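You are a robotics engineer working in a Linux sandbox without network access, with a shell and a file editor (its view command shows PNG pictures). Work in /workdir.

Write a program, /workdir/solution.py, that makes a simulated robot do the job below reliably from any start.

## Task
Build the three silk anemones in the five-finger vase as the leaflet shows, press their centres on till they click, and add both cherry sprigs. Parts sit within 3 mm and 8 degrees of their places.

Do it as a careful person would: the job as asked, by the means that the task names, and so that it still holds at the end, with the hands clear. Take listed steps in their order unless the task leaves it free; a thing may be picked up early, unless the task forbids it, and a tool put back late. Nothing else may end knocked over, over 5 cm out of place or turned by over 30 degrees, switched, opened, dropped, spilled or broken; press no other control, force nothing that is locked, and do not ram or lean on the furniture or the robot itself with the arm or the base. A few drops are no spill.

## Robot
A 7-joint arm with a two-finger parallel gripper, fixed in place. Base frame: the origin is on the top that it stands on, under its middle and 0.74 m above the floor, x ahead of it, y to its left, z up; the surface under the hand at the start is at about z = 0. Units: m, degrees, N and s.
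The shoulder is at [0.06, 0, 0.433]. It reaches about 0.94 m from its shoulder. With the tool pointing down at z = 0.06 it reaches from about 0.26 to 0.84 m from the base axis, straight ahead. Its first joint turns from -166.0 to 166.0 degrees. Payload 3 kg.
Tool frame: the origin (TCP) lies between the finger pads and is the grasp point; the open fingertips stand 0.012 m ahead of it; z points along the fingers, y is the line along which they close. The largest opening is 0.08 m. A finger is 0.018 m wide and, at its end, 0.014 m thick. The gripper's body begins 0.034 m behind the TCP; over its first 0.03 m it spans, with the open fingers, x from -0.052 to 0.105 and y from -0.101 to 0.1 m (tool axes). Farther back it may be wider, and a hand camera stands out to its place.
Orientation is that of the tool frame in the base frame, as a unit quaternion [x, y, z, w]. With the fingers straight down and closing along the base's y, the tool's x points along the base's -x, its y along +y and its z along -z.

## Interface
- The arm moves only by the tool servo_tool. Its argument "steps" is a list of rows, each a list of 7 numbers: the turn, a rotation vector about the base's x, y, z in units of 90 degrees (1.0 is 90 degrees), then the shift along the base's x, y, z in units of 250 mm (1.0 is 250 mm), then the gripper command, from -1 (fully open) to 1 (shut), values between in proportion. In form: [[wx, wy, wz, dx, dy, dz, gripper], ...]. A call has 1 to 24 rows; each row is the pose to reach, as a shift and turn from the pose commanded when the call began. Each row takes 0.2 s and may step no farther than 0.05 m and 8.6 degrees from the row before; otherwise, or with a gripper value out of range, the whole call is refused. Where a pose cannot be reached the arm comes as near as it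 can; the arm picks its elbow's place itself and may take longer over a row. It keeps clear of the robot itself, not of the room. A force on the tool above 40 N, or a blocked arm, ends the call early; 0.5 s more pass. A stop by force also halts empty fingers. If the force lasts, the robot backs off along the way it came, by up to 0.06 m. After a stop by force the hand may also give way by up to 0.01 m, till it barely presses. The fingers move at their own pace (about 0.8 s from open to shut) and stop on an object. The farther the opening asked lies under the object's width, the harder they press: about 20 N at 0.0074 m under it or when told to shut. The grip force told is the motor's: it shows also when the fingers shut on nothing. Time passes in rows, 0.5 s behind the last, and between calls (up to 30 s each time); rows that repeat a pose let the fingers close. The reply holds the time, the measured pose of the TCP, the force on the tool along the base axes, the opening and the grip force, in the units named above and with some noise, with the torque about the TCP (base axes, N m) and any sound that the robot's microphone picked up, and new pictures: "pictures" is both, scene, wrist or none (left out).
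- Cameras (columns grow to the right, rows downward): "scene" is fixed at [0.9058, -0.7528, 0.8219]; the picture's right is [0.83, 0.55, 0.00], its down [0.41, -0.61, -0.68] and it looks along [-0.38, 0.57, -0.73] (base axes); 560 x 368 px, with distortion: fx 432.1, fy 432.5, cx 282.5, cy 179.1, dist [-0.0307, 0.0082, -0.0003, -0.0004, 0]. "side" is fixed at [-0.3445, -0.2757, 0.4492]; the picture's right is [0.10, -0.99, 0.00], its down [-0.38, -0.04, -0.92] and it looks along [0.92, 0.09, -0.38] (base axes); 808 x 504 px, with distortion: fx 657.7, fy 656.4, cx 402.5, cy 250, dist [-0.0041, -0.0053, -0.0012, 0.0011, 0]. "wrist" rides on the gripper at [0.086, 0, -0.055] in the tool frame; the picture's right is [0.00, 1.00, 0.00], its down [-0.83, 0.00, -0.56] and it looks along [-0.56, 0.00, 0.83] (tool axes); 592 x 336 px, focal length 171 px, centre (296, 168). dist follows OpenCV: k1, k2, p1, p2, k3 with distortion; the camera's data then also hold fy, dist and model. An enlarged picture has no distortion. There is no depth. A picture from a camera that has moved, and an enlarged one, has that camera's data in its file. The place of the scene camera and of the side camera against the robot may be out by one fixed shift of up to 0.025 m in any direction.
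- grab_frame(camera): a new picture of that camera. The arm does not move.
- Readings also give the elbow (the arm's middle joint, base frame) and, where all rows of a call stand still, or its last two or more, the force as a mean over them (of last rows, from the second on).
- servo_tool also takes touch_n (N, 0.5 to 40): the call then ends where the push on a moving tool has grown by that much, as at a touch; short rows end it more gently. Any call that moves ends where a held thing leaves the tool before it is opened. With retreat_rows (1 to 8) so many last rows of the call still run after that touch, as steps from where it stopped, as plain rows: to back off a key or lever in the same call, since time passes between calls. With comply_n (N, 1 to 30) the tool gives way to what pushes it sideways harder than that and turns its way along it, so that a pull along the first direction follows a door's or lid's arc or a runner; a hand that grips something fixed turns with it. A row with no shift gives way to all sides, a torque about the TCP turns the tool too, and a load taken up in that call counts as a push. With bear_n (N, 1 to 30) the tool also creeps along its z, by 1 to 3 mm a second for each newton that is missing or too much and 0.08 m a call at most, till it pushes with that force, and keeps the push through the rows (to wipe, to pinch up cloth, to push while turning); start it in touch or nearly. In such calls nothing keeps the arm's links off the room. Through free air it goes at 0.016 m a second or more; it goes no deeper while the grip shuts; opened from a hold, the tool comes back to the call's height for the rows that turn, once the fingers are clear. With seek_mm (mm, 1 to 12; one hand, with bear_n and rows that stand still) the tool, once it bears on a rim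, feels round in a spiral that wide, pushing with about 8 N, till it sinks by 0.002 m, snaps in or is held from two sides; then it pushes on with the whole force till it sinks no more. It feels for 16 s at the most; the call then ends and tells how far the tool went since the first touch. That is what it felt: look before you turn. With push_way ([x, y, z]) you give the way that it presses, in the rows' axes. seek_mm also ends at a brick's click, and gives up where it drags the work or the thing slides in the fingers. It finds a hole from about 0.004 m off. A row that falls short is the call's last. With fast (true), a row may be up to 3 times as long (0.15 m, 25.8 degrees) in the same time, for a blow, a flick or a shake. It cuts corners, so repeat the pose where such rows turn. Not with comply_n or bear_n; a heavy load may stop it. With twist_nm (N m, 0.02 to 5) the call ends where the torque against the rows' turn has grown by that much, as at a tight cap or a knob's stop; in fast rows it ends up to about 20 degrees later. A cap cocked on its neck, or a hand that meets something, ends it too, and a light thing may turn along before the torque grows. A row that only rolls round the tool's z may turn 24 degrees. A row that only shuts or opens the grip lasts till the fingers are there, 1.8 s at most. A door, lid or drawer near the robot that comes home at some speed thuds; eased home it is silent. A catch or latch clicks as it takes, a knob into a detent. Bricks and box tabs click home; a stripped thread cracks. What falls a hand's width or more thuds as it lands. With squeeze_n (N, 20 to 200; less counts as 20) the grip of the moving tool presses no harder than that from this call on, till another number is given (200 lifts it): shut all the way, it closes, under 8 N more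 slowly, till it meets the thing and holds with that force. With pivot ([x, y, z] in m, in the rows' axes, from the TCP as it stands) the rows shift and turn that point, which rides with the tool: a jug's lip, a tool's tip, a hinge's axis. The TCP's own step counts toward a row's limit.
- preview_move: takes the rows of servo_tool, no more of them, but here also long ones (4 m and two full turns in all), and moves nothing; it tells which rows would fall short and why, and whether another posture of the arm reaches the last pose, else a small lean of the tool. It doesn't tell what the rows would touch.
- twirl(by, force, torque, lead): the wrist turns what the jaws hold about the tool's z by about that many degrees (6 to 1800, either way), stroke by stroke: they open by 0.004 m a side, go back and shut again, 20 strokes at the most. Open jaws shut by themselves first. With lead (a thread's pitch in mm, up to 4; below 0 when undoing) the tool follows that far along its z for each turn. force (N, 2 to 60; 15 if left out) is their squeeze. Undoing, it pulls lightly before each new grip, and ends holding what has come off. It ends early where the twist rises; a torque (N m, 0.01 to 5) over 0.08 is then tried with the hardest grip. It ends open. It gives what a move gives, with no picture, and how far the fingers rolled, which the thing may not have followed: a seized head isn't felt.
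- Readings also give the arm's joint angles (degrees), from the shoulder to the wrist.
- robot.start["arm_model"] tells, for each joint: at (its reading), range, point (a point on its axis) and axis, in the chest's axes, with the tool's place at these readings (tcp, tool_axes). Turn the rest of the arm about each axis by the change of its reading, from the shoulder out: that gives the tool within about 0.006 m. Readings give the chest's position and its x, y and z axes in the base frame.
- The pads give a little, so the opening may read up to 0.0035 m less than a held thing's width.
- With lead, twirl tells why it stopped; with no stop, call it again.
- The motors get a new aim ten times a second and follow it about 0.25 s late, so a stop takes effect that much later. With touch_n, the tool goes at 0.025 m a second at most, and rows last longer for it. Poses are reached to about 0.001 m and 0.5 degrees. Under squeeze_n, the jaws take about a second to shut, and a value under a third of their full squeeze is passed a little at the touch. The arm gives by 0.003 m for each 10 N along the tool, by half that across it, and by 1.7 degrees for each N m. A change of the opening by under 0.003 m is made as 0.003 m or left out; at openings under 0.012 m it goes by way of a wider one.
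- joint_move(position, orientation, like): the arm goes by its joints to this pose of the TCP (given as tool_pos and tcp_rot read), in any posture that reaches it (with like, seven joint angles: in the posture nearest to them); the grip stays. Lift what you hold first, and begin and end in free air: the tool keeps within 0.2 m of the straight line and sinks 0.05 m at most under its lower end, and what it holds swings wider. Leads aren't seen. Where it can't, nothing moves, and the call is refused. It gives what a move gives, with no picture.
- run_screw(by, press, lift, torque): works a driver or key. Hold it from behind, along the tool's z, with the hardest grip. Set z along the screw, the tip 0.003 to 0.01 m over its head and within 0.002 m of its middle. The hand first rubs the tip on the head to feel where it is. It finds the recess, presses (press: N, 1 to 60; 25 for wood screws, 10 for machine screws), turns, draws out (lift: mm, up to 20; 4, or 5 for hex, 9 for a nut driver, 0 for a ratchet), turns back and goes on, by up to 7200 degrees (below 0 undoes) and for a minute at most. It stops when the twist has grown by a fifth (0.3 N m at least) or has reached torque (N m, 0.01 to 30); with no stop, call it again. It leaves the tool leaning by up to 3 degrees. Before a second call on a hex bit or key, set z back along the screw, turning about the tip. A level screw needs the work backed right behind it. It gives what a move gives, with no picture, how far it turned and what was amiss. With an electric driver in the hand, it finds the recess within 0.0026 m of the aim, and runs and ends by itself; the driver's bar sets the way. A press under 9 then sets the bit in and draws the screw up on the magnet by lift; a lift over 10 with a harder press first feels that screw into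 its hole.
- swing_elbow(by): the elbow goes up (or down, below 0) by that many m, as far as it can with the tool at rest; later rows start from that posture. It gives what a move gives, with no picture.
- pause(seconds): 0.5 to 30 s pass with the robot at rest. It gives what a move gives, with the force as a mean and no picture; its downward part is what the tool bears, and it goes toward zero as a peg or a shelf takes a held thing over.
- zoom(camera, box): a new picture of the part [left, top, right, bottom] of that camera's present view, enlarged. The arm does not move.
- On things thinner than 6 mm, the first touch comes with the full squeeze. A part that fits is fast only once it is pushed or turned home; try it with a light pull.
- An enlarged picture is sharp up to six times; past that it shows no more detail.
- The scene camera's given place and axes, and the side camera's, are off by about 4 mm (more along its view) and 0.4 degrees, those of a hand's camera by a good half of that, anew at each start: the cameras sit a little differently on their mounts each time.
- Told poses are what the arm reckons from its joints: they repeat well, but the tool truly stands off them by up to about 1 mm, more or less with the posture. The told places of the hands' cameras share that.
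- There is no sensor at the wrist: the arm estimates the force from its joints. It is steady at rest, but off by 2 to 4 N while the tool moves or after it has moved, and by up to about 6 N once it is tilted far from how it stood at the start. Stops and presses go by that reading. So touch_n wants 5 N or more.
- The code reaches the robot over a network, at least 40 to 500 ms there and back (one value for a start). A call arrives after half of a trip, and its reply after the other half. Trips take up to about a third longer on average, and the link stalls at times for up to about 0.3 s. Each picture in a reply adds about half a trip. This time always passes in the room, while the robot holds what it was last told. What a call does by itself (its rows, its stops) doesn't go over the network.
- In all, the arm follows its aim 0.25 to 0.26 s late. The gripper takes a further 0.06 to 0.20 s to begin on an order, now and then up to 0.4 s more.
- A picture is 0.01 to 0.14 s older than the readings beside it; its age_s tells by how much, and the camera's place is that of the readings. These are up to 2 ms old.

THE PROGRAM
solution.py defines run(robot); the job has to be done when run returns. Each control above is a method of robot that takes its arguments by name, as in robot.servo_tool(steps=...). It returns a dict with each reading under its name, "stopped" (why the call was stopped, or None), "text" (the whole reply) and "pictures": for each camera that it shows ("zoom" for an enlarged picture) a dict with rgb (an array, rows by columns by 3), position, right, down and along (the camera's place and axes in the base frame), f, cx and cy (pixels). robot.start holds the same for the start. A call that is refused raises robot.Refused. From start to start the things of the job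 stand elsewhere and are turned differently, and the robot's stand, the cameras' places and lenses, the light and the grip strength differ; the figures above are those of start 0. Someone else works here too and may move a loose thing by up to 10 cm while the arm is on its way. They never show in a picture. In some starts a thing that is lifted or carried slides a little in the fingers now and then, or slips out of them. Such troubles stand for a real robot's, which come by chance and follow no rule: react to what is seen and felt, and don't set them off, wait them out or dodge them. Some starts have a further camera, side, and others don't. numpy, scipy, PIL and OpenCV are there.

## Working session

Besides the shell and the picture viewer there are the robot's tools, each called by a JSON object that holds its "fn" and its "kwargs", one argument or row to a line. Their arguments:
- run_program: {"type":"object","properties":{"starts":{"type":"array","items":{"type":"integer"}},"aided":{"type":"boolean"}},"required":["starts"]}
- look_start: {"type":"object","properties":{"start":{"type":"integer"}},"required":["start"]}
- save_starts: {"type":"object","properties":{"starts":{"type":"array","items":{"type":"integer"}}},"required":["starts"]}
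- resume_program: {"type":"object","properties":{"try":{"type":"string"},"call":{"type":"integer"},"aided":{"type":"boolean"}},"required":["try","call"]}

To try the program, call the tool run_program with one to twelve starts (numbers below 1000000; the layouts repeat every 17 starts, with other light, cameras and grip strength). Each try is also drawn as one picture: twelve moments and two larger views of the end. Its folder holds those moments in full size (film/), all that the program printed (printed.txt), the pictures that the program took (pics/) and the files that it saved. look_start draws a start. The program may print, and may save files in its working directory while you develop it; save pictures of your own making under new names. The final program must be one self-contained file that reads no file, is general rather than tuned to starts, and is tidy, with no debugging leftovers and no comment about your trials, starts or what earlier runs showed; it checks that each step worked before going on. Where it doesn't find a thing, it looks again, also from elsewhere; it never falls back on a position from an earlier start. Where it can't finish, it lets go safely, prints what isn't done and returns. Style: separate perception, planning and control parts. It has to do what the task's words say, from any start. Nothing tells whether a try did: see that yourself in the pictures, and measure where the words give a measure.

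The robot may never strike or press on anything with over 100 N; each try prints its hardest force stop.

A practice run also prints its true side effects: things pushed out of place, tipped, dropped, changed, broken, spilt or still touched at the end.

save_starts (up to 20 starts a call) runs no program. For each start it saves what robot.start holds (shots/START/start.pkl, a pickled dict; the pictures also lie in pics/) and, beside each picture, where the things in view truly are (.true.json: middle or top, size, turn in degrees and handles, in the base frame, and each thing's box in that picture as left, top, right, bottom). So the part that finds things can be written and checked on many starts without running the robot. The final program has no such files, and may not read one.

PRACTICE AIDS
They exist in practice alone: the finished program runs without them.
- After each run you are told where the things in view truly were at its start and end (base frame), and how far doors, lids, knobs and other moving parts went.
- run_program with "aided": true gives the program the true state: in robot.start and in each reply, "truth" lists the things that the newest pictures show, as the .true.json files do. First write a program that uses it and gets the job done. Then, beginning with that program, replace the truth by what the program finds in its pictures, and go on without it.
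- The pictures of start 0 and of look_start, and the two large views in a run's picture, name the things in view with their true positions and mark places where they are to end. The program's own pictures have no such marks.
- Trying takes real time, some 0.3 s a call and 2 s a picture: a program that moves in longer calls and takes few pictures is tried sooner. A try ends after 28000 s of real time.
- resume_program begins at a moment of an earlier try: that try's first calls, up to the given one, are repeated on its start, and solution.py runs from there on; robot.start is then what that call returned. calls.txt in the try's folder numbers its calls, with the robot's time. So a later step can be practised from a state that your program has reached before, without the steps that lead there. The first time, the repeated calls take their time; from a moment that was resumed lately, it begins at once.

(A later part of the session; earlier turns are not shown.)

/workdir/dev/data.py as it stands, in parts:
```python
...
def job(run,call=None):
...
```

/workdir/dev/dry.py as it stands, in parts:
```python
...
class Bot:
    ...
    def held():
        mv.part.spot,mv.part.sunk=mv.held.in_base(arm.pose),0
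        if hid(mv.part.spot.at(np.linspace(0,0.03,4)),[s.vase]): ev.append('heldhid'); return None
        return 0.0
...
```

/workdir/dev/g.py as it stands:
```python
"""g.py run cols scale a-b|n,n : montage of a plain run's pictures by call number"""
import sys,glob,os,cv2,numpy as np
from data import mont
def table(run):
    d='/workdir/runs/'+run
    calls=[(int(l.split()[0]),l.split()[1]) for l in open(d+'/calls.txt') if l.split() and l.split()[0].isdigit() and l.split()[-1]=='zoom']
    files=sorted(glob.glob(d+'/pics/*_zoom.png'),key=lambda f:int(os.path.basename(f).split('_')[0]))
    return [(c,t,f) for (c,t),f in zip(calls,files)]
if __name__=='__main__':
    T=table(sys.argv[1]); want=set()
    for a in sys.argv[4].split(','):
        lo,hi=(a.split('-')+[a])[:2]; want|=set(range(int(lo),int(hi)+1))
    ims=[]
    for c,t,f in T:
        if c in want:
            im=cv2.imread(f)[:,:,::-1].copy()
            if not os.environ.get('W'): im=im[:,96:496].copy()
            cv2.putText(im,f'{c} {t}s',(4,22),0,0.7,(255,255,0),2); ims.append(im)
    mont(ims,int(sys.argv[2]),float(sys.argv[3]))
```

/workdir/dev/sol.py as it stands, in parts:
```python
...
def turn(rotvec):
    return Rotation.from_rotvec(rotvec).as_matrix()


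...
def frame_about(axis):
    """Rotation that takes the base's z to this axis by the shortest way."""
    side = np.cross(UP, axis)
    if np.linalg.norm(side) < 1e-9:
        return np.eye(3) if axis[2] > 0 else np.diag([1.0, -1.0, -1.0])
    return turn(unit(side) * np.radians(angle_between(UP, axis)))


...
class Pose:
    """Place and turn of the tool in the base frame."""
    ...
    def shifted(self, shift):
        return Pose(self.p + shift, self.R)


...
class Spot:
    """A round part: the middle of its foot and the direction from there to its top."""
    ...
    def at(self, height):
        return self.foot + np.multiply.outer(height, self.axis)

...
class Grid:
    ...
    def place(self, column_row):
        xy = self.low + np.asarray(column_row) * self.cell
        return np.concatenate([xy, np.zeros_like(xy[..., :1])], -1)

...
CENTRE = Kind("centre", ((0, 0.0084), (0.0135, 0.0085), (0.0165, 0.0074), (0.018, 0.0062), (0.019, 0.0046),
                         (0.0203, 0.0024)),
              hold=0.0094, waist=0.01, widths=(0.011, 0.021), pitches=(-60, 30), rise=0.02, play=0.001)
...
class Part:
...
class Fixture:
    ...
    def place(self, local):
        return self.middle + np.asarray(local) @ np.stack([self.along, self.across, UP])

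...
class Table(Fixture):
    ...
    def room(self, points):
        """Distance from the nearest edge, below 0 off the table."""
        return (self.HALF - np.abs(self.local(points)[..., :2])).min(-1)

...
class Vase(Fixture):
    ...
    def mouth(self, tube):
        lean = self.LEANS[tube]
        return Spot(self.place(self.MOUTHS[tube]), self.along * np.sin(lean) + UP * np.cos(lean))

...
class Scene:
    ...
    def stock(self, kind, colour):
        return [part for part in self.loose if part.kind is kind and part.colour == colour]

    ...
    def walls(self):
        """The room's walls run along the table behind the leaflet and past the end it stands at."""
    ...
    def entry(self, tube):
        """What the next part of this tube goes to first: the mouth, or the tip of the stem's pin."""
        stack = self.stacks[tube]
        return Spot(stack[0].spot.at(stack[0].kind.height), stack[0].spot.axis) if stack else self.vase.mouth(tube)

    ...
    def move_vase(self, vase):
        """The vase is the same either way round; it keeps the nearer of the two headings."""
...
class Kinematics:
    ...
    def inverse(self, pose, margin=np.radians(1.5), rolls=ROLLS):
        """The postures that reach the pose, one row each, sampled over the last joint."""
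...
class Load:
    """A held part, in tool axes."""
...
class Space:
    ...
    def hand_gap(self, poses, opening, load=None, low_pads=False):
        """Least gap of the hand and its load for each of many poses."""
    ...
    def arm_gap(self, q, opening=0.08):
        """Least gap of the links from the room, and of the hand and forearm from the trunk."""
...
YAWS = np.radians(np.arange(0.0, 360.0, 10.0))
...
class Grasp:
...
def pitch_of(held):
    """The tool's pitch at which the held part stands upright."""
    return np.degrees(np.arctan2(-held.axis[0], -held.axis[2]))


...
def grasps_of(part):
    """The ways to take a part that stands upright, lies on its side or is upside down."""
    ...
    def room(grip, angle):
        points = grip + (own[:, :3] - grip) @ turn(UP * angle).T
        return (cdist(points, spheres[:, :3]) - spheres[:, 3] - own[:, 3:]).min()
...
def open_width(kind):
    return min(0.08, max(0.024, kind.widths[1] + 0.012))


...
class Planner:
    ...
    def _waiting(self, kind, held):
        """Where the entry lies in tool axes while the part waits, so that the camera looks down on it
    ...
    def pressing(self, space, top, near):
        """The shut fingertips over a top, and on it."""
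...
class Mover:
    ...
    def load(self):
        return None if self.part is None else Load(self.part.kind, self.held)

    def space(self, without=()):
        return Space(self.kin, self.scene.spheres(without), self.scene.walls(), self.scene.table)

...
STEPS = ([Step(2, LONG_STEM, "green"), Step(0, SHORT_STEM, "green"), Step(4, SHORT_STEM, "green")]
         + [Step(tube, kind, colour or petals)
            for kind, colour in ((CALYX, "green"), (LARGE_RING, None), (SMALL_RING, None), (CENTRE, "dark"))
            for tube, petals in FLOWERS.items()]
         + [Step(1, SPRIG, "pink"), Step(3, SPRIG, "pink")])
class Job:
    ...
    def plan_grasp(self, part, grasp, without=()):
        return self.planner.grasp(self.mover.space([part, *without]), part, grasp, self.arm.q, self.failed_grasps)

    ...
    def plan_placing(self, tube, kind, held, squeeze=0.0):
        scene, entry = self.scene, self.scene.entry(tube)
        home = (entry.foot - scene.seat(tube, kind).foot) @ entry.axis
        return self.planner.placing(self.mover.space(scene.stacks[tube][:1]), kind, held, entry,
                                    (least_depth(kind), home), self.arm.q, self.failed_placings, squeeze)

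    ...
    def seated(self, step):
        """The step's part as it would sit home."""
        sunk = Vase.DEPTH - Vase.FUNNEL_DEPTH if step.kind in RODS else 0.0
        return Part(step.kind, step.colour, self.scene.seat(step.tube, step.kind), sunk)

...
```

```bash
cd /workdir/dev; cat fake.py truth.py | head -70; cat > vm.py <<'E'
from data import *
import os
rows=[]
for d in sorted(glob.glob('/workdir/runs/0[3-8]*_start*')):
    fs=sorted(glob.glob(d+'/state*.pkl'))
    if len(fs)<15: continue
    i=int(d.split('start')[1].split('_')[0])%17
    a,b=(pickle.load(open(f,'rb')) for f in (fs[0],fs[-1]))
    rows.append((i,os.path.basename(d),a['vase'][0],b['vase'][0],b))
import collections
by=collections.defaultdict(list)
for r in rows: by[r[0]].append(r)
n=0
for i in sorted(by):
    med=np.median([r[2] for r in by[i]],0)
    for r in by[i]:
        m=r[3]-med
        if np.linalg.norm(m)>0.015:
            n+=1; t=S.Table(r[4]['table']['middle'],r[4]['table']['yaw']); v=S.Vase(*r[4]['vase'])
            print(i,r[1],'move',(m[:2]*1e3).round(),'early' if np.linalg.norm(r[2]-r[3])<0.01 else 'late','room',(t.room(v.place([[-.11,0,0],[.11,0,0]]))*1e3).round())
print(n,len(rows))
E
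python3 vm.py
```

```text
"""Dry run of the start: kinematic fake robot that replays survey pictures."""
from data import *
import time
class Fake:
    class Refused(Exception): pass
    def __init__(s,i): s.start=start(i); s.o=dict(s.start); s.P=survey(i); s.k=0
    def joint_move(s,position,orientation,like):
        s.o=dict(s.o); s.o.update({'tool_pos':position,'tcp_rot':orientation,'joint angles':like}); return s.o
    def zoom(s,camera,box): s.k+=1; return {'pictures':{'zoom':s.P[(s.k-1)%6].data}}
def make(i):
    """A job whose scene comes from the stored survey, with the rack's things from the truth."""
    f=Fake(i); j=S.Job(f); P=f.P; s=j.scene; s.table=S.find_table(P); s.leaflet=S.find_leaflet(P,s.table); s.vase=S.find_vase(P,s.table); s.rack=S.find_rack(P,s.table,s.vase)
    K={'long flower stem':S.LONG_STEM,'short flower stem':S.SHORT_STEM,'cherry blossom sprig':S.SPRIG}
    s.loose=[S.Part(K[o['name']],'pink' if 'sprig' in o['name'] else 'green',S.Spot(np.array([*o['centre'][:2],0.006]),S.UP),0.018) for o in truth(i) if o['name'] in K]
    s.loose+=S.find_loose(P,s.table,s.screens()); return j
if __name__=='__main__':
  for i in (map(int,sys.argv[1:]) if sys.argv[1:] else range(17)):
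    j=make(i); s=j.scene; out=[]; t=time.time(); m=j.mover; j.lookout.overview()
    for st in S.STEPS:
        tube,kind=st.tube,st.kind; parts=s.stock(kind,st.colour); why=''
        part,held,plan=j.choose(st,parts)
        pl=plan and j.plan_placing(tube,kind,held)
        if pl:
            try:
                j.arm.opening=S.open_width(kind); m.travel(plan); s.loose.remove(part); m.part,m.held=part,held; j.arm.opening=np.mean(kind.widths); m.check_hold=lambda:0; m.travel(pl)
            except S.Trouble as e: why+='NOWAY'
            m.part=m.held=None; part.spot=s.seat(tube,kind); s.stacks[tube].append(part); pitch=round(S.pitch_of(held))
            if kind is S.CENTRE and not j.planner.pressing(m.space([s.stacks[tube][0],part]),S.Spot(part.spot.at(0.02),part.spot.axis),j.arm.q): why+='NOPRESS'
            if pitch or why or plan.cost+pl.cost>6: out.append(f"{kind.name[:2]}{tube}/{pitch}{why}({plan.cost:.0f},{pl.cost:.0f})")
        else:
            ok=[[(k,round(S.pitch_of(g.held))) for k,g in enumerate(ways(p)) if j.plan_grasp(p,g)] for p in parts for ways in (S.grasps_of,S.edge_grasps_of)]
            out.append(f"{kind.name[:2]}{tube} FAIL {[p.spot.foot.round(3) for p in parts]} {ok}")
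            if parts: part=parts[0]; s.loose.remove(part); part.spot=s.seat(tube,kind); s.stacks[tube].append(part)
    print(i,f"{time.time()-t:.0f}s",len(s.loose),' '.join(out),flush=True)
import json,glob,pickle,sys
def truth(i):
    T={}
    for f in glob.glob(f'/workdir/shots/{i}/pics/*.true.json'):
        for t in json.load(open(f))['things']:
            T[(t['name'],tuple(t.get('centre',t.get('top',[0]))))]=t
    return list(T.values())
if __name__=='__main__':
  for i in range(17):
    s=pickle.load(open(f'/workdir/shots/{i}/start.pkl','rb'))
    print('==',i,s['tool_pos'],s['tcp_rot'],s['chest position'],s['joint angles'], 'wf',s['pictures']['wrist']['f'], s['pictures']['wrist']['rgb'].shape)
    T=sorted(truth(i),key=lambda t:t['name'])
    print('  ','; '.join(f"{t['name'][:11]} {t['centre'][0]:.2f},{t['centre'][1]:.2f}"+(f",z{t['centre'][2]} yaw{t['yaw']}" if 'vase' in t['name'] or 'long' in t['name'] else '') for t in T))
3 047_start88 move [22. 82.] early room [318.  99.]
9 074_start196 move [ 62. -11.] early room [202. 235.]
12 053_start97 move [-32. -61.] early room [247. 237.]
13 073_start183 move [-54.  59.] late room [244. 238.]
15 056_start117 move [-61. -19.] early room [ 44. 264.]
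5 143
```

```bash
cd /workdir/dev; cat > vt.py <<'E'
"""planning feasibility with the vase moved"""
from data import *
import os,time
def base(i):
    for d in sorted(glob.glob('/workdir/runs/0[6-8]*_start*'),reverse=True):
        fs=sorted(glob.glob(d+'/state*.pkl'))
        n=int(d.split('start')[1].split('_')[0])
        if len(fs)>=17 and n%17==i and n not in (88,196,97,183,117): return job(os.path.basename(d),int(fs[0][-8:-4]))
def ways(j,st):
    """pitches at which the step can be placed"""
    part=S.Part(st.kind,st.colour,S.Spot(np.array([0.5,0,0.]),S.UP))
    for g in S.grasps_of(part):
        p=round(S.pitch_of(g.held))
        if st.kind.pitches[0]<=p<=st.kind.pitches[1]:
            pl=j.plan_placing(st.tube,st.kind,g.held)
            if pl: yield p,pl
def check(j,verbose=False):
    s=j.scene; out=[]; s.stacks=[[] for _ in range(5)]; loose=s.loose; s.loose=[]
    for st in S.STEPS:
        if st.tube!=2 or verbose:
            w=list(ways(j,st)) if verbose else next(ways(j,st),None)
            if verbose: print(st,[(p,round(pl.cost,1)) for p,pl in w])
            if not w: out.append(f'{st.kind.name[:5]}{st.tube}')
        part=j.seated(st); s.stacks[st.tube].append(part)
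        if st.kind is S.CENTRE and not j.planner.pressing(j.mover.space([s.stacks[st.tube][0],part]),S.Spot(part.spot.at(S.CENTRE.height),part.spot.axis),j.arm.q): out.append(f'press{st.tube}')
    s.stacks=[[] for _ in range(5)]; s.loose=loose
    return out
def moved(i,x,y,yaw):
    j=base(i); j.scene.move_vase(S.Vase(np.array([x,y,0.]),np.radians(yaw))); return j
if __name__=='__main__':
    for i,*v in ((0,0.368,-0.05,116),(3,0.454,0.089,97)):
        j=moved(i,*v); s=j.scene; print(s.walls(), s.vase,[round(float((s.vase.mouth(t).foot-s.walls()[0][0])@s.walls()[0][1]),3) for t in range(5)])
        t=time.time(); print(check(j,True),time.time()-t)
E
python3 vt.py
```

```text
[(array([0.45, 0.23, 0.  ]), array([-6.123234e-17, -1.000000e+00, -0.000000e+00])), (array([ 1.12, -0.12,  0.  ]), array([-1., -0., -0.]))] Vase(middle=array([ 0.368, -0.05 ,  0.   ]), yaw=np.float64(2.0245819323134224)) [0.355, 0.318, 0.28, 0.242, 0.205]
long stem for tube 3 [(0, np.float64(2.2)), (-10, np.float64(1.5)), (10, np.float64(1.4)), (-20, np.float64(1.5)), (20, np.float64(1.3)), (-30, np.float64(1.8)), (-40, np.float64(1.6)), (-44, np.float64(1.6)), (-48, np.float64(1.6)), (30, np.float64(1.3)), (40, np.float64(1.3)), (50, np.float64(1.3)), (57, np.float64(1.3)), (-55, np.float64(1.6)), (-65, np.float64(1.6))]
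short stem for tube 1 [(0, np.float64(1.4)), (-10, np.float64(1.3)), (10, np.float64(1.3)), (-20, np.float64(1.3)), (20, np.float64(1.3)), (-30, np.float64(1.5)), (-40, np.float64(1.5)), (-44, np.float64(1.5)), (-48, np.float64(1.5)), (30, np.float64(1.3)), (40, np.float64(1.3)), (50, np.float64(1.4)), (57, np.float64(1.4)), (-55, np.float64(1.6)), (-65, np.float64(1.6))]
short stem for tube 5 [(-10, np.float64(3.2)), (10, np.float64(7.7)), (-20, np.float64(1.9)), (20, np.float64(1.7)), (-30, np.float64(1.7)), (-40, np.float64(1.6)), (-44, np.float64(1.6)), (-48, np.float64(1.6)), (30, np.float64(1.3)), (40, np.float64(1.3)), (50, np.float64(1.4)), (57, np.float64(1.4)), (-55, np.float64(1.7)), (-65, np.float64(1.9))]
calyx for tube 1 [(0, np.float64(0.1)), (-10, np.float64(0.1)), (10, np.float64(0.1)), (-20, np.float64(0.0)), (20, np.float64(0.1)), (-30, np.float64(0.2)), (-40, np.float64(0.3)), (-44, np.float64(0.3)), (-48, np.float64(0.3))]
calyx for tube 5 [(-10, np.float64(4.1)), (10, np.float64(6.6)), (-20, np.float64(0.6)), (20, np.float64(0.7)), (-30, np.float64(0.4)), (-40, np.float64(0.4)), (-44, np.float64(0.4)), (-48, np.float64(0.4))]
calyx for tube 3 [(0, np.float64(1.0)), (-10, np.float64(0.2)), (10, np.float64(0.1)), (-20, np.float64(0.3)), (20, np.float64(0.0)), (-30, np.float64(0.3)), (-40, np.float64(0.3)), (-44, np.float64(0.3)), (-48, np.float64(0.3))]
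red large ring for tube 1 [(0, np.float64(0.1)), (-10, np.float64(0.1)), (10, np.float64(0.1)), (-20, np.float64(0.1)), (-30, np.float64(0.2)), (-40, np.float64(0.2)), (-44, np.float64(0.3)), (-48, np.float64(0.3))]
blue large ring for tube 5 [(-10, np.float64(1.7)), (10, np.float64(2.1)), (-20, np.float64(0.8)), (-30, np.float64(0.4)), (-40, np.float64(0.4)), (-44, np.float64(0.4)), (-48, np.float64(0.4))]
white large ring for tube 3 [(0, np.float64(1.0)), (-10, np.float64(0.2)), (10, np.float64(0.1)), (-20, np.float64(0.3)), (-30, np.float64(0.3)), (-40, np.float64(0.3)), (-44, np.float64(0.3)), (-48, np.float64(0.3))]
red small ring for tube 1 [(0, np.float64(12.7)), (-10, np.float64(12.5)), (10, np.float64(12.5)), (-20, np.float64(12.6)), (-30, np.float64(12.7)), (-40, np.float64(12.8)), (-44, np.float64(12.7)), (-48, np.float64(12.7))]
blue small ring for tube 5 [(-10, np.float64(14.4)), (10, np.float64(14.6)), (-20, np.float64(13.1)), (-30, np.float64(12.9)), (-40, np.float64(12.9)), (-44, np.float64(12.9)), (-48, np.float64(12.8))]
white small ring for tube 3 [(0, np.float64(13.6)), (-10, np.float64(12.7)), (10, np.float64(12.5)), (-20, np.float64(12.8)), (-30, np.float64(12.9)), (-40, np.float64(12.9)), (-44, np.float64(12.7)), (-48, np.float64(12.7))]
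centre for tube 1 [(0, np.float64(14.3)), (-10, np.float64(14.1)), (10, np.float64(14.2)), (-20, np.float64(14.2)), (20, np.float64(14.1)), (-30, np.float64(14.3)), (-40, np.float64(14.3)), (-44, np.float64(14.3)), (-48, np.float64(14.4))]
centre for tube 5 [(-10, np.float64(16.7)), (10, np.float64(16.4)), (-20, np.float64(14.8)), (20, np.float64(14.5)), (-30, np.float64(14.6)), (-40, np.float64(14.5)), (-44, np.float64(14.6)), (-48, np.float64(14.5))]
centre for tube 3 [(0, np.float64(15.1)), (-10, np.float64(14.3)), (10, np.float64(14.1)), (-20, np.float64(14.3)), (20, np.float64(14.1)), (-30, np.float64(14.3)), (-40, np.float64(14.3)), (-44, np.float64(14.3)), (-48, np.float64(14.4))]
sprig for tube 2 [(0, np.float64(3.6)), (-10, np.float64(3.0)), (10, np.float64(3.8)), (-20, np.float64(3.0)), (20, np.float64(4.8)), (-30, np.float64(3.3)), (30, np.float64(3.5)), (40, np.float64(2.8)), (50, np.float64(3.1))]
sprig for tube 4 [(0, np.float64(8.7)), (-10, np.float64(6.3)), (10, np.float64(9.9)), (-20, np.float64(9.8)), (20, np.float64(15.9)), (-30, np.float64(4.7)), (30, np.float64(4.9))]
[] 47.60317420959473
[(array([0.50055397, 0.27996904, 0.        ]), array([-9.78083023e-04, -9.99999522e-01, -0.00000000e+00])), (array([ 1.17021132, -0.07068611,  0.        ]), array([-9.99999522e-01,  9.78083023e-04, -0.00000000e+00]))] Vase(middle=array([0.454, 0.089, 0.   ]), yaw=np.float64(1.6929693744344996)) [0.274, 0.232, 0.191, 0.15, 0.108]
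long stem for tube 3 [(0, np.float64(1.3)), (-10, np.float64(1.3)), (10, np.float64(1.4)), (-20, np.float64(1.6)), (20, np.float64(1.3)), (-30, np.float64(1.6)), (-40, np.float64(1.6)), (-44, np.float64(1.7)), (-48, np.float64(1.7)), (30, np.float64(1.4)), (40, np.float64(1.5)), (50, np.float64(1.7)), (57, np.float64(1.7)), (-55, np.float64(2.0)), (-65, np.float64(2.1))]
short stem for tube 1 [(0, np.float64(1.6)), (-10, np.float64(1.4)), (10, np.float64(1.5)), (-20, np.float64(1.3)), (20, np.float64(1.4)), (-30, np.float64(1.5)), (-40, np.float64(1.5)), (-44, np.float64(1.5)), (-48, np.float64(1.5)), (30, np.float64(1.4)), (40, np.float64(1.3)), (50, np.float64(1.4)), (57, np.float64(1.4)), (-55, np.float64(1.6)), (-65, np.float64(1.6))]
short stem for tube 5 [(20, np.float64(1.6)), (-44, np.float64(3.8)), (-48, np.float64(2.9)), (30, np.float64(1.6)), (40, np.float64(2.2)), (50, np.float64(3.1)), (57, np.float64(4.5)), (-55, np.float64(2.4)), (-65, np.float64(3.6))]
calyx for tube 1 [(0, np.float64(0.3)), (-10, np.float64(0.1)), (10, np.float64(0.2)), (-20, np.float64(0.0)), (20, np.float64(0.1)), (-30, np.float64(0.2)), (-40, np.float64(0.2)), (-44, np.float64(0.3)), (-48, np.float64(0.3))]
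calyx for tube 5 [(20, np.float64(0.5)), (-44, np.float64(2.9)), (-48, np.float64(1.8))]
calyx for tube 3 [(0, np.float64(0.0)), (-10, np.float64(0.0)), (10, np.float64(0.1)), (-20, np.float64(0.3)), (20, np.float64(0.1)), (-30, np.float64(0.3)), (-40, np.float64(0.4)), (-44, np.float64(0.4)), (-48, np.float64(0.4))]
red large ring for tube 1 [(0, np.float64(0.3)), (-10, np.float64(0.1)), (10, np.float64(0.2)), (-20, np.float64(0.0)), (-30, np.float64(0.2)), (-40, np.float64(0.2)), (-44, np.float64(0.3)), (-48, np.float64(0.3))]
blue large ring for tube 5 [(-44, np.float64(3.2)), (-48, np.float64(2.0))]
white large ring for tube 3 [(0, np.float64(0.0)), (-10, np.float64(0.0)), (10, np.float64(0.1)), (-20, np.float64(0.3)), (-30, np.float64(0.3)), (-40, np.float64(0.3)), (-44, np.float64(0.4)), (-48, np.float64(0.5))]
red small ring for tube 1 [(0, np.float64(12.9)), (-10, np.float64(12.6)), (10, np.float64(12.6)), (-20, np.float64(12.6)), (-30, np.float64(12.7)), (-40, np.float64(12.8)), (-44, np.float64(12.7)), (-48, np.float64(12.6))]
blue small ring for tube 5 [(-44, np.float64(13.9)), (-48, np.float64(13.3))]
white small ring for tube 3 [(0, np.float64(12.7)), (-10, np.float64(12.5)), (10, np.float64(12.6)), (-20, np.float64(12.8)), (-30, np.float64(12.8)), (-40, np.float64(12.9)), (-44, np.float64(12.8)), (-48, np.float64(12.8))]
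centre for tube 1 [(0, np.float64(14.5)), (-10, np.float64(14.2)), (10, np.float64(14.3)), (-20, np.float64(14.2)), (20, np.float64(14.2)), (-30, np.float64(14.2)), (-40, np.float64(14.3)), (-44, np.float64(14.3)), (-48, np.float64(14.4))]
centre for tube 5 [(20, np.float64(14.6)), (-44, np.float64(15.7)), (-48, np.float64(15.2))]
centre for tube 3 [(0, np.float64(14.2)), (-10, np.float64(14.3)), (10, np.float64(14.2)), (-20, np.float64(14.3)), (20, np.float64(14.1)), (-30, np.float64(14.4)), (-40, np.float64(14.4)), (-44, np.float64(14.5)), (-48, np.float64(14.5))]
sprig for tube 2 [(0, np.float64(3.7)), (-10, np.float64(3.4)), (10, np.float64(3.8)), (-20, np.float64(3.3)), (20, np.float64(13.4)), (-30, np.float64(3.5)), (30, np.float64(3.7)), (40, np.float64(3.5)), (50, np.float64(3.4))]
sprig for tube 4 [(0, np.float64(3.4)), (-10, np.float64(5.2)), (10, np.float64(3.5)), (20, np.float64(15.7))]
['press4'] 34.6449089050293
```

```bash
cd /workdir/dev; python3 - <<'E'
L=[l.split() for l in open('/workdir/runs/082_start1003/calls.txt')]
out=[]
for l in L:
    if not l or not l[0].isdigit(): continue
    n=int(l[0])
    if 620<=n<=800:
        c={'servo_tool':'s','joint_move':'j','zoom':'Z','pause':'P','grab_frame':'G'}.get(l[3],l[3])
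        if n%20==0: out.append(f'\n{n}({l[1]}):')
        out.append(c)
print(''.join(out))
E
python3 g.py 082_start1003 6 0.5 660-745
```

```text
620(838.5):ZsZssZsjssssjjZssZss
640(865.9):ssjjjjjjjjjjjjjjZZss
660(889.1):sZsZssZsjZssZssssssj
680(915.4):jjjjjjssssjZjZjjZjZj
700(946.4):ZsjZssZsssjjssssjjZj
720(981.0):ZjjZjZjZsjZssZssssjs
740(1012.1):sssjjZjZjjZjZjZsjjZs
760(1042.7):sZsssssjssssjjZjZjjZ
780(1074.2):jZjZsjjZssZssssjssss
800(1104.8):j
```

View /workdir/dev/m.png

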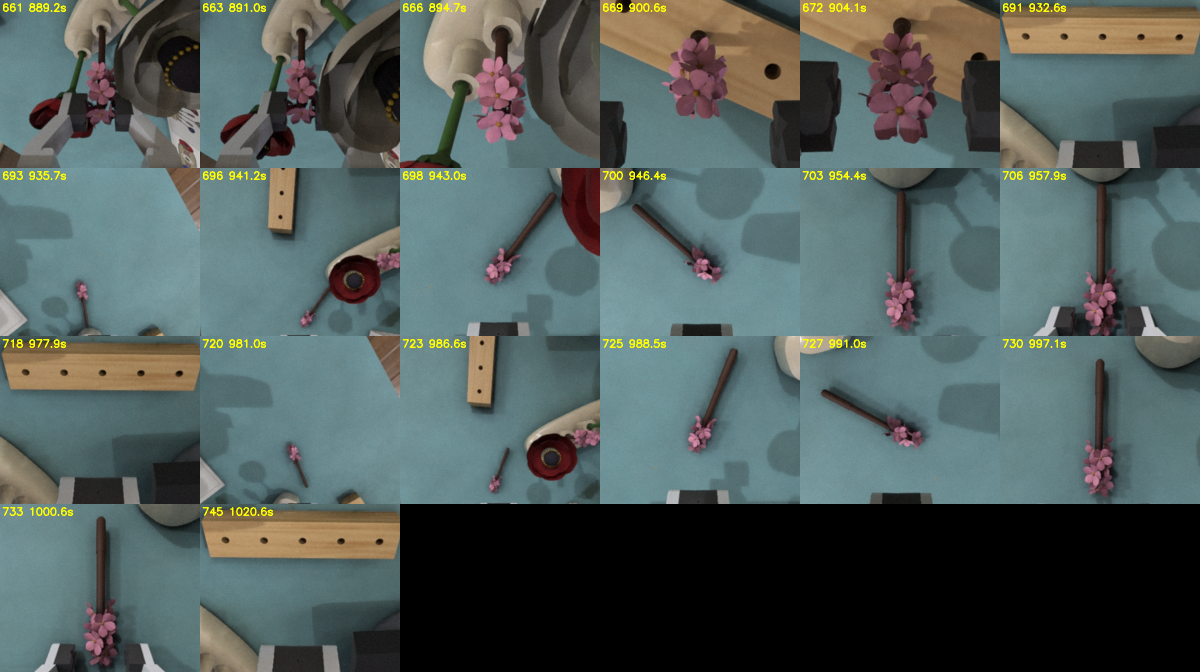

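```bash
cd /workdir/dev; cat > t1.py <<'E'
from vt import *
j=moved(0,0.368,-0.05,116); s=j.scene
for st in S.STEPS[:-1]: s.stacks[st.tube].append(j.seated(st))
sprigs=s.stock(S.SPRIG,'pink'); print([p.spot.foot for p in sprigs], s.leaflet)
for p in sprigs:
    s.loose=[p]
    print([(round(S.pitch_of(g.held)),round(float(pl.cost),1)) for g in S.grasps_of(p) if (pl:=j.plan_grasp(p,g))])
s.loose=[]
kind=S.SPRIG; entry=s.entry(3); space=j.mover.space(); kin=j.mover.kin
for pitch in (-40,-30,0,30,40,50):
    g=next(g for g in S.grasps_of(sprigs[0]) if round(S.pitch_of(g.held))==pitch); held=g.held
    R=S.frame_about(entry.axis)@S.turn(S.YAWS[:,None]*S.UP)@S.frame_about(held.axis).T
    level=S.Pose(entry.foot-R@held.foot,R); waiting,wait=j.planner._waiting(kind,held); ready=S.Pose(entry.foot-R@waiting,R)
    w=S.open_width(kind); load=S.Load(kind,held)
    g1=space.hand_gap(ready,w,load); g2=space.hand_gap(level.shifted(entry.axis*wait),w,load); g3=space.hand_gap(level.shifted(-entry.axis*0.011),w)
    print('pitch',pitch)
    for i in range(36):
        if min(g1[i],g2[i],g3[i])>-0.004:
            q=kin.inverse(S.Pose(ready.p[i],R[i])); q2=kin.inverse(S.Pose(level.p[i]-entry.axis*0.011,R[i]))
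            print('  yaw',i*10,np.round([g1[i]*1e3,g2[i]*1e3,g3[i]*1e3],1),len(q),len(q2),*(round(space.arm_gap(x,w).max()*1e3,1) for x in (q,q2) if len(x)))
E
python3 t1.py
```

```text
[array([ 0.20225618, -0.24600786,  0.006     ]), array([ 0.28999384, -0.25279774,  0.006     ])] Leaflet(middle=array([ 0.75621598, -0.06726155,  0.        ]), yaw=np.float64(6.129692103678004))
[(0, 4.9), (-10, 0.6), (10, 0.3), (-20, 0.2), (20, 0.0), (-30, 0.2), (-40, 0.2), (-44, 0.2), (-48, 0.2), (30, 0.0), (40, 0.0), (50, 0.0), (57, 0.0), (-55, 0.3), (-65, 0.3)]
[(0, 0.0), (-10, 0.2), (10, 0.0), (-20, 0.2), (20, 0.0), (-30, 0.2), (-40, 0.2), (-44, 0.3), (-48, 0.3), (30, 0.0), (40, 0.0), (50, 0.0), (57, 0.1), (-55, 0.3), (-65, 0.3)]
pitch -40
  yaw 10 [-1.5 -1.5 -2.3] 57 56 50.0 50.0
  yaw 20 [-1.5 -1.5 -1.5] 57 55 50.0 50.0
  yaw 30 [-1.5 -1.5 -1.5] 57 54 50.0 50.0
  yaw 40 [ 0.5 -1.5 -1.5] 55 55 34.0 46.1
  yaw 50 [ 3.2 -1.5 -1.5] 55 52 13.3 27.0
  yaw 60 [ 6.9 -0.6 -1.5] 55 53 -3.5 11.6
  yaw 70 [6.4 1.4 0.5] 52 51 -15.9 0.2
  yaw 80 [4.6 4.9 3.1] 52 53 -23.4 -6.7
  yaw 90 [3.1 8.8 6.1] 50 52 -25.9 -9.0
  yaw 100 [ 1.8 12.1  3.8] 56 71 -23.3 -6.5
  yaw 110 [ 1.2 14.8  2.6] 39 70 -20.6 -21.1
  yaw 120 [ 1.4 14.8  2.5] 40 70 -48.1 -57.8
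  yaw 130 [ 1.6 12.9  3.5] 56 100 -119.2 -67.6
  yaw 140 [2.5 9.5 5.5] 58 70 -98.2 -51.4
  yaw 150 [4.2 5.6 3.9] 36 52 -64.8 -34.1
  yaw 160 [6.  2.3 0.6] 14 30 -65.4 -27.9
  yaw 170 [ 7.9 -1.1 -1.5] 0 6 -42.6
  yaw 180 [ 4.  -1.5 -1.5] 0 0
  yaw 190 [ 0.7 -1.5 -1.5] 0 0
  yaw 200 [-1.1 -1.5 -1.5] 0 0
  yaw 210 [-1.5 -1.5 -1.5] 16 39 -59.1 -4.8
  yaw 220 [-1.5 -1.5 -1.5] 48 60 -40.9 5.0
pitch -30
  yaw 10 [-1.5 -1.5 -2.9] 56 55 50.0 50.0
  yaw 20 [-1.5 -1.5 -1.5] 56 53 50.0 50.0
  yaw 30 [-1.5 -1.5 -1.5] 56 53 50.0 50.0
  yaw 40 [-0.8 -1.5 -1.5] 56 56 48.7 50.0
  yaw 50 [ 1.4 -1.5 -1.5] 53 55 38.1 50.0
  yaw 60 [ 5.2 -1.5 -1.5] 53 55 24.8 38.7
  yaw 70 [7.2 0.2 0.9] 51 56 15.1 29.8
  yaw 80 [5.7 4.1 4.1] 53 54 9.2 -1.7
  yaw 90 [4.2 8.7 7.9] 53 68 7.2 -21.1
  yaw 100 [ 3.2 12.3 11. ] 37 63 9.3 -37.3
  yaw 110 [ 2.7 14.8 10.2] 37 67 -12.2 -46.3
  yaw 120 [ 2.9 14.8 10.1] 42 72 -63.5 -69.8
  yaw 130 [ 3.  13.2 10.9] 54 86 -74.9 -47.6
  yaw 140 [3.8 9.5 8.5] 58 70 -50.1 -19.7
  yaw 150 [5.2 4.8 4.8] 42 55 -27.3 5.9
  yaw 160 [6.9 0.9 1.4] 38 43 -36.0 15.0
  yaw 170 [ 6.4 -1.2 -1.5] 28 43 -23.1 17.1
  yaw 180 [ 1.7 -1.5 -1.5] 7 34 -1.9 -0.5
  yaw 190 [ 0.1 -1.5 -1.5] 8 32 -25.2 -38.4
  yaw 200 [-1.5 -1.5 -1.5] 18 44 5.0 -27.5
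  yaw 210 [-1.5 -1.5 -1.5] 35 56 18.2 30.4
  yaw 220 [-1.5 -1.5 -1.9] 54 67 15.3 39.1
  yaw 250 [-1.5  5.3 -4. ] 61 89 48.8 50.0
  yaw 260 [-0.6  8.6 -2.5] 41 72 50.0 50.0
  yaw 340 [-1.5  6.1 -2.7] 55 55 50.0 50.0
pitch 0
  yaw 0 [ 0.9 -1.5 -1.5] 43 62 50.0 50.0
  yaw 10 [-1.5 -1.5 -1.5] 48 64 50.0 50.0
  yaw 20 [-1.5 -1.5 -1.5] 43 68 50.0 50.0
  yaw 30 [-1.5 -1.5 -1.5] 48 72 50.0 50.0
  yaw 40 [-1.5 -1.5 -1.5] 47 72 50.0 50.0
  yaw 50 [-1.5 -1.5 -1.5] 48 72 50.0 50.0
  yaw 60 [-1.5 -0.7 -1.5] 50 72 50.0 50.0
  yaw 70 [-1.5  3.1 -0.2] 51 72 50.0 50.0
  yaw 80 [1.2 8.2 4.8] 50 68 50.0 50.0
  yaw 90 [ 6.  13.3  8.7] 49 58 50.0 50.0
  yaw 100 [ 9.7 14.8  9.3] 44 60 50.0 50.0
  yaw 110 [11.6 14.8 10. ] 47 58 50.0 50.0
  yaw 120 [11.6 14.8 10.1] 52 68 50.0 50.0
  yaw 130 [10.6 14.8  9.5] 53 72 50.0 50.0
  yaw 140 [ 6.9 14.1  8.7] 54 68 50.0 50.0
  yaw 150 [1.9 9.2 5.9] 54 62 50.0 50.0
  yaw 160 [-1.5  4.1  0.4] 47 58 50.0 50.0
  yaw 170 [-1.5 -0.9 -1.5] 44 54 50.0 50.0
  yaw 180 [-1.5 -1.5 -1.5] 37 54 50.0 50.0
  yaw 190 [-1.5 -1.5 -1.5] 41 54 50.0 50.0
  yaw 200 [-1.5 -1.5 -1.5] 39 58 50.0 50.0
  yaw 210 [-1.5 -1.5 -1.5] 45 64 50.0 50.0
  yaw 220 [-1.5 -1.5 -1.5] 49 68 50.0 50.0
  yaw 230 [ 0.8 -1.5 -1.5] 53 72 50.0 50.0
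  yaw 240 [ 4.7 -0.7 -1.5] 54 70 50.0 50.0
  yaw 250 [ 9.9  3.1 -0.2] 49 68 50.0 50.0
  yaw 260 [9.  8.2 4.8] 46 65 50.0 50.0
  yaw 270 [ 8.3 13.3  8.9] 40 63 46.0 50.0
  yaw 280 [ 7.8 14.8 10.3] 36 61 50.0 50.0
  yaw 290 [ 7.6 14.8 11.3] 35 59 50.0 50.0
  yaw 300 [ 7.7 14.8 11.4] 43 60 50.0 50.0
  yaw 310 [ 7.8 14.8 10.5] 45 62 50.0 50.0
  yaw 320 [ 8.2 14.1  9.1] 47 68 50.0 50.0
  yaw 330 [8.8 9.2 5.9] 47 72 50.0 50.0
  yaw 340 [9.7 4.1 0.4] 48 68 50.0 50.0
  yaw 350 [ 5.9 -0.9 -1.5] 47 64 50.0 50.0
pitch 30
  yaw 0 [-1.5 -1.5 -1.5] 18 18 7.7 -0.4
  yaw 10 [-1.5 -1.5 -1.5] 20 26 -29.6 -38.4
  yaw 20 [-1.5 -1.5 -1.5] 39 44 14.1 -27.5
  yaw 30 [-1.5 -1.5 -1.5] 45 56 27.5 30.4
  yaw 40 [-1.5 -1.5 -1.9] 54 61 44.4 39.1
  yaw 70 [ 6.3  5.3 -4. ] 46 79 50.0 50.0
  yaw 80 [ 9.9  8.6 -1.5] 39 60 50.0 50.0
  yaw 90 [13.2 12.6 -1.5] 45 58 50.0 50.0
  yaw 100 [13.1 14.8 -1.5] 40 70 50.0 50.0
  yaw 110 [13.1 14.5 -1.5] 53 52 50.0 50.0
  yaw 120 [13.1 14.4 -1.5] 52 53 50.0 50.0
  yaw 130 [13.2 14.8 -1.5] 52 54 50.0 50.0
  yaw 140 [13.3 13.3 -1.5] 55 54 50.0 50.0
  yaw 150 [10.8  9.4 -1.5] 53 54 50.0 50.0
  yaw 160 [ 6.8  6.1 -2.7] 49 49 50.0 50.0
  yaw 190 [-1.5 -1.5 -2.9] 40 39 50.0 50.0
  yaw 200 [-1.5 -1.5 -1.5] 40 35 50.0 50.0
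  yaw 210 [-1.5 -1.5 -1.5] 38 35 50.0 50.0
  yaw 220 [-1.5 -1.5 -1.5] 38 38 50.0 50.0
  yaw 230 [-1.5 -1.5 -1.5] 35 37 48.6 50.0
  yaw 240 [-1.5 -1.5 -1.5] 35 33 36.8 38.7
  yaw 250 [-0.7  0.2  0.9] 33 38 28.1 29.9
  yaw 260 [2.5 4.1 4.1] 33 36 22.8 -1.7
  yaw 270 [7.  8.7 7.9] 29 56 21.0 -23.1
  yaw 280 [10.6 12.3 11. ] 44 65 10.4 -37.3
  yaw 290 [14.2 14.8 13.9] 48 73 -59.1 -58.7
  yaw 300 [14.7 14.8 13.8] 60 84 -58.1 -69.5
  yaw 310 [11.5 13.2 11.6] 78 100 -81.7 -47.8
  yaw 320 [7.8 9.5 8.5] 80 86 -38.2 -19.3
  yaw 330 [3.3 4.8 4.8] 66 71 -13.8 6.2
  yaw 340 [0.  0.9 1.4] 50 55 -14.9 15.3
  yaw 350 [-1.5 -1.2 -1.5] 35 37 -4.9 17.3
pitch 40
  yaw 0 [-1.5 -1.5 -1.5] 0 0
  yaw 10 [-1.5 -1.5 -1.5] 0 0
  yaw 20 [-1.5 -1.5 -1.5] 0 0
  yaw 30 [-1.5 -1.5 -1.5] 22 31 -39.5 -4.8
  yaw 40 [-1.5 -1.5 -1.5] 40 44 -29.9 5.1
  yaw 90 [ 6.2  6.2 -2.3] 44 74 50.0 50.0
  yaw 100 [ 2.   2.  -2.5] 51 54 50.0 47.0
  yaw 110 [ 0.8  0.8 -3.8] 51 52 50.0 50.0
  yaw 120 [ 0.7  0.7 -3.9] 53 52 50.0 50.0
  yaw 130 [ 1.6  1.6 -2.8] 54 53 50.0 50.0
  yaw 140 [ 5.3  5.3 -1.7] 56 55 50.0 50.0
  yaw 190 [-1.5 -1.5 -2.3] 42 40 50.0 50.0
  yaw 200 [-1.5 -1.5 -1.5] 39 37 50.0 50.0
  yaw 210 [-1.5 -1.5 -1.5] 39 36 50.0 50.0
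  yaw 220 [-1.5 -1.5 -1.5] 37 37 42.8 46.2
  yaw 230 [-1.5 -1.5 -1.5] 38 34 23.7 27.1
  yaw 240 [-0.6 -0.6 -1.5] 35 35 8.2 11.6
  yaw 250 [1.4 1.4 0.5] 36 33 -3.1 0.3
  yaw 260 [4.9 4.9 3.1] 34 35 -10.1 -6.7
  yaw 270 [8.8 8.8 6.6] 35 36 -12.4 -8.9
  yaw 280 [12.1 12.1  4.5] 28 59 -13.9 -6.5
  yaw 290 [14.8 14.8  2.7] 45 70 -2.8 -36.8
  yaw 300 [14.8 14.8  2.5] 56 82 -112.5 -57.7
  yaw 310 [12.9 12.9  4. ] 76 116 -114.3 -67.6
  yaw 320 [9.5 9.5 7.2] 78 86 -57.5 -51.4
  yaw 330 [5.6 5.6 3.9] 60 68 -38.5 -34.0
  yaw 340 [2.3 2.3 0.6] 34 48 -48.3 -27.9
  yaw 350 [-1.1 -1.1 -1.5] 0 10 -42.6
pitch 50
  yaw 0 [-1.5 -1.5 -1.5] 0 0
  yaw 10 [-1.5 -1.5 -1.5] 0 0
  yaw 20 [-1.5 -1.5 -1.5] 0 0
  yaw 30 [-1.5 -1.5 -1.5] 14 30 -47.2 -23.7
  yaw 40 [-1.5 -1.5 -1.5] 36 50 -29.8 -4.3
  yaw 190 [-1.5 -1.5 -1.5] 42 40 50.0 42.5
  yaw 200 [-1.5 -1.5 -1.5] 38 37 50.0 29.5
  yaw 210 [-1.5 -1.5 -1.5] 40 36 50.0 29.2
  yaw 220 [-1.5 -1.5 -1.5] 38 35 27.1 30.5
  yaw 230 [-1.5 -1.5 -1.5] 38 33 4.4 7.8
  yaw 240 [-0.5 -0.5 -1.5] 36 34 -14.1 -10.7
  yaw 250 [ 1.9  1.9 -1.5] 35 32 -27.6 -24.2
  yaw 260 [6.  6.  1.5] 33 30 -35.9 -32.5
  yaw 270 [9.7 9.7 4.4] 32 36 -38.6 -35.2
  yaw 280 [9.2 9.2 6.8] 37 37 -35.6 -32.2
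  yaw 290 [7.9 7.9 8.1] 40 68 -30.0 -23.8
  yaw 300 [7.7 7.7 8.3] 56 80 -65.1 -31.1
  yaw 310 [8.8 8.8 7.2] 66 92 -150.4 -22.0
  yaw 320 [10.3 10.3  4.9] 84 91 -113.8 -67.5
  yaw 330 [6.7 6.7 2.2] 60 76 -97.8 -65.0
  yaw 340 [ 2.9  2.9 -1.4] 34 51 -88.3 -65.9
  yaw 350 [-1.1 -1.1 -1.5] 0 13 -79.7
```

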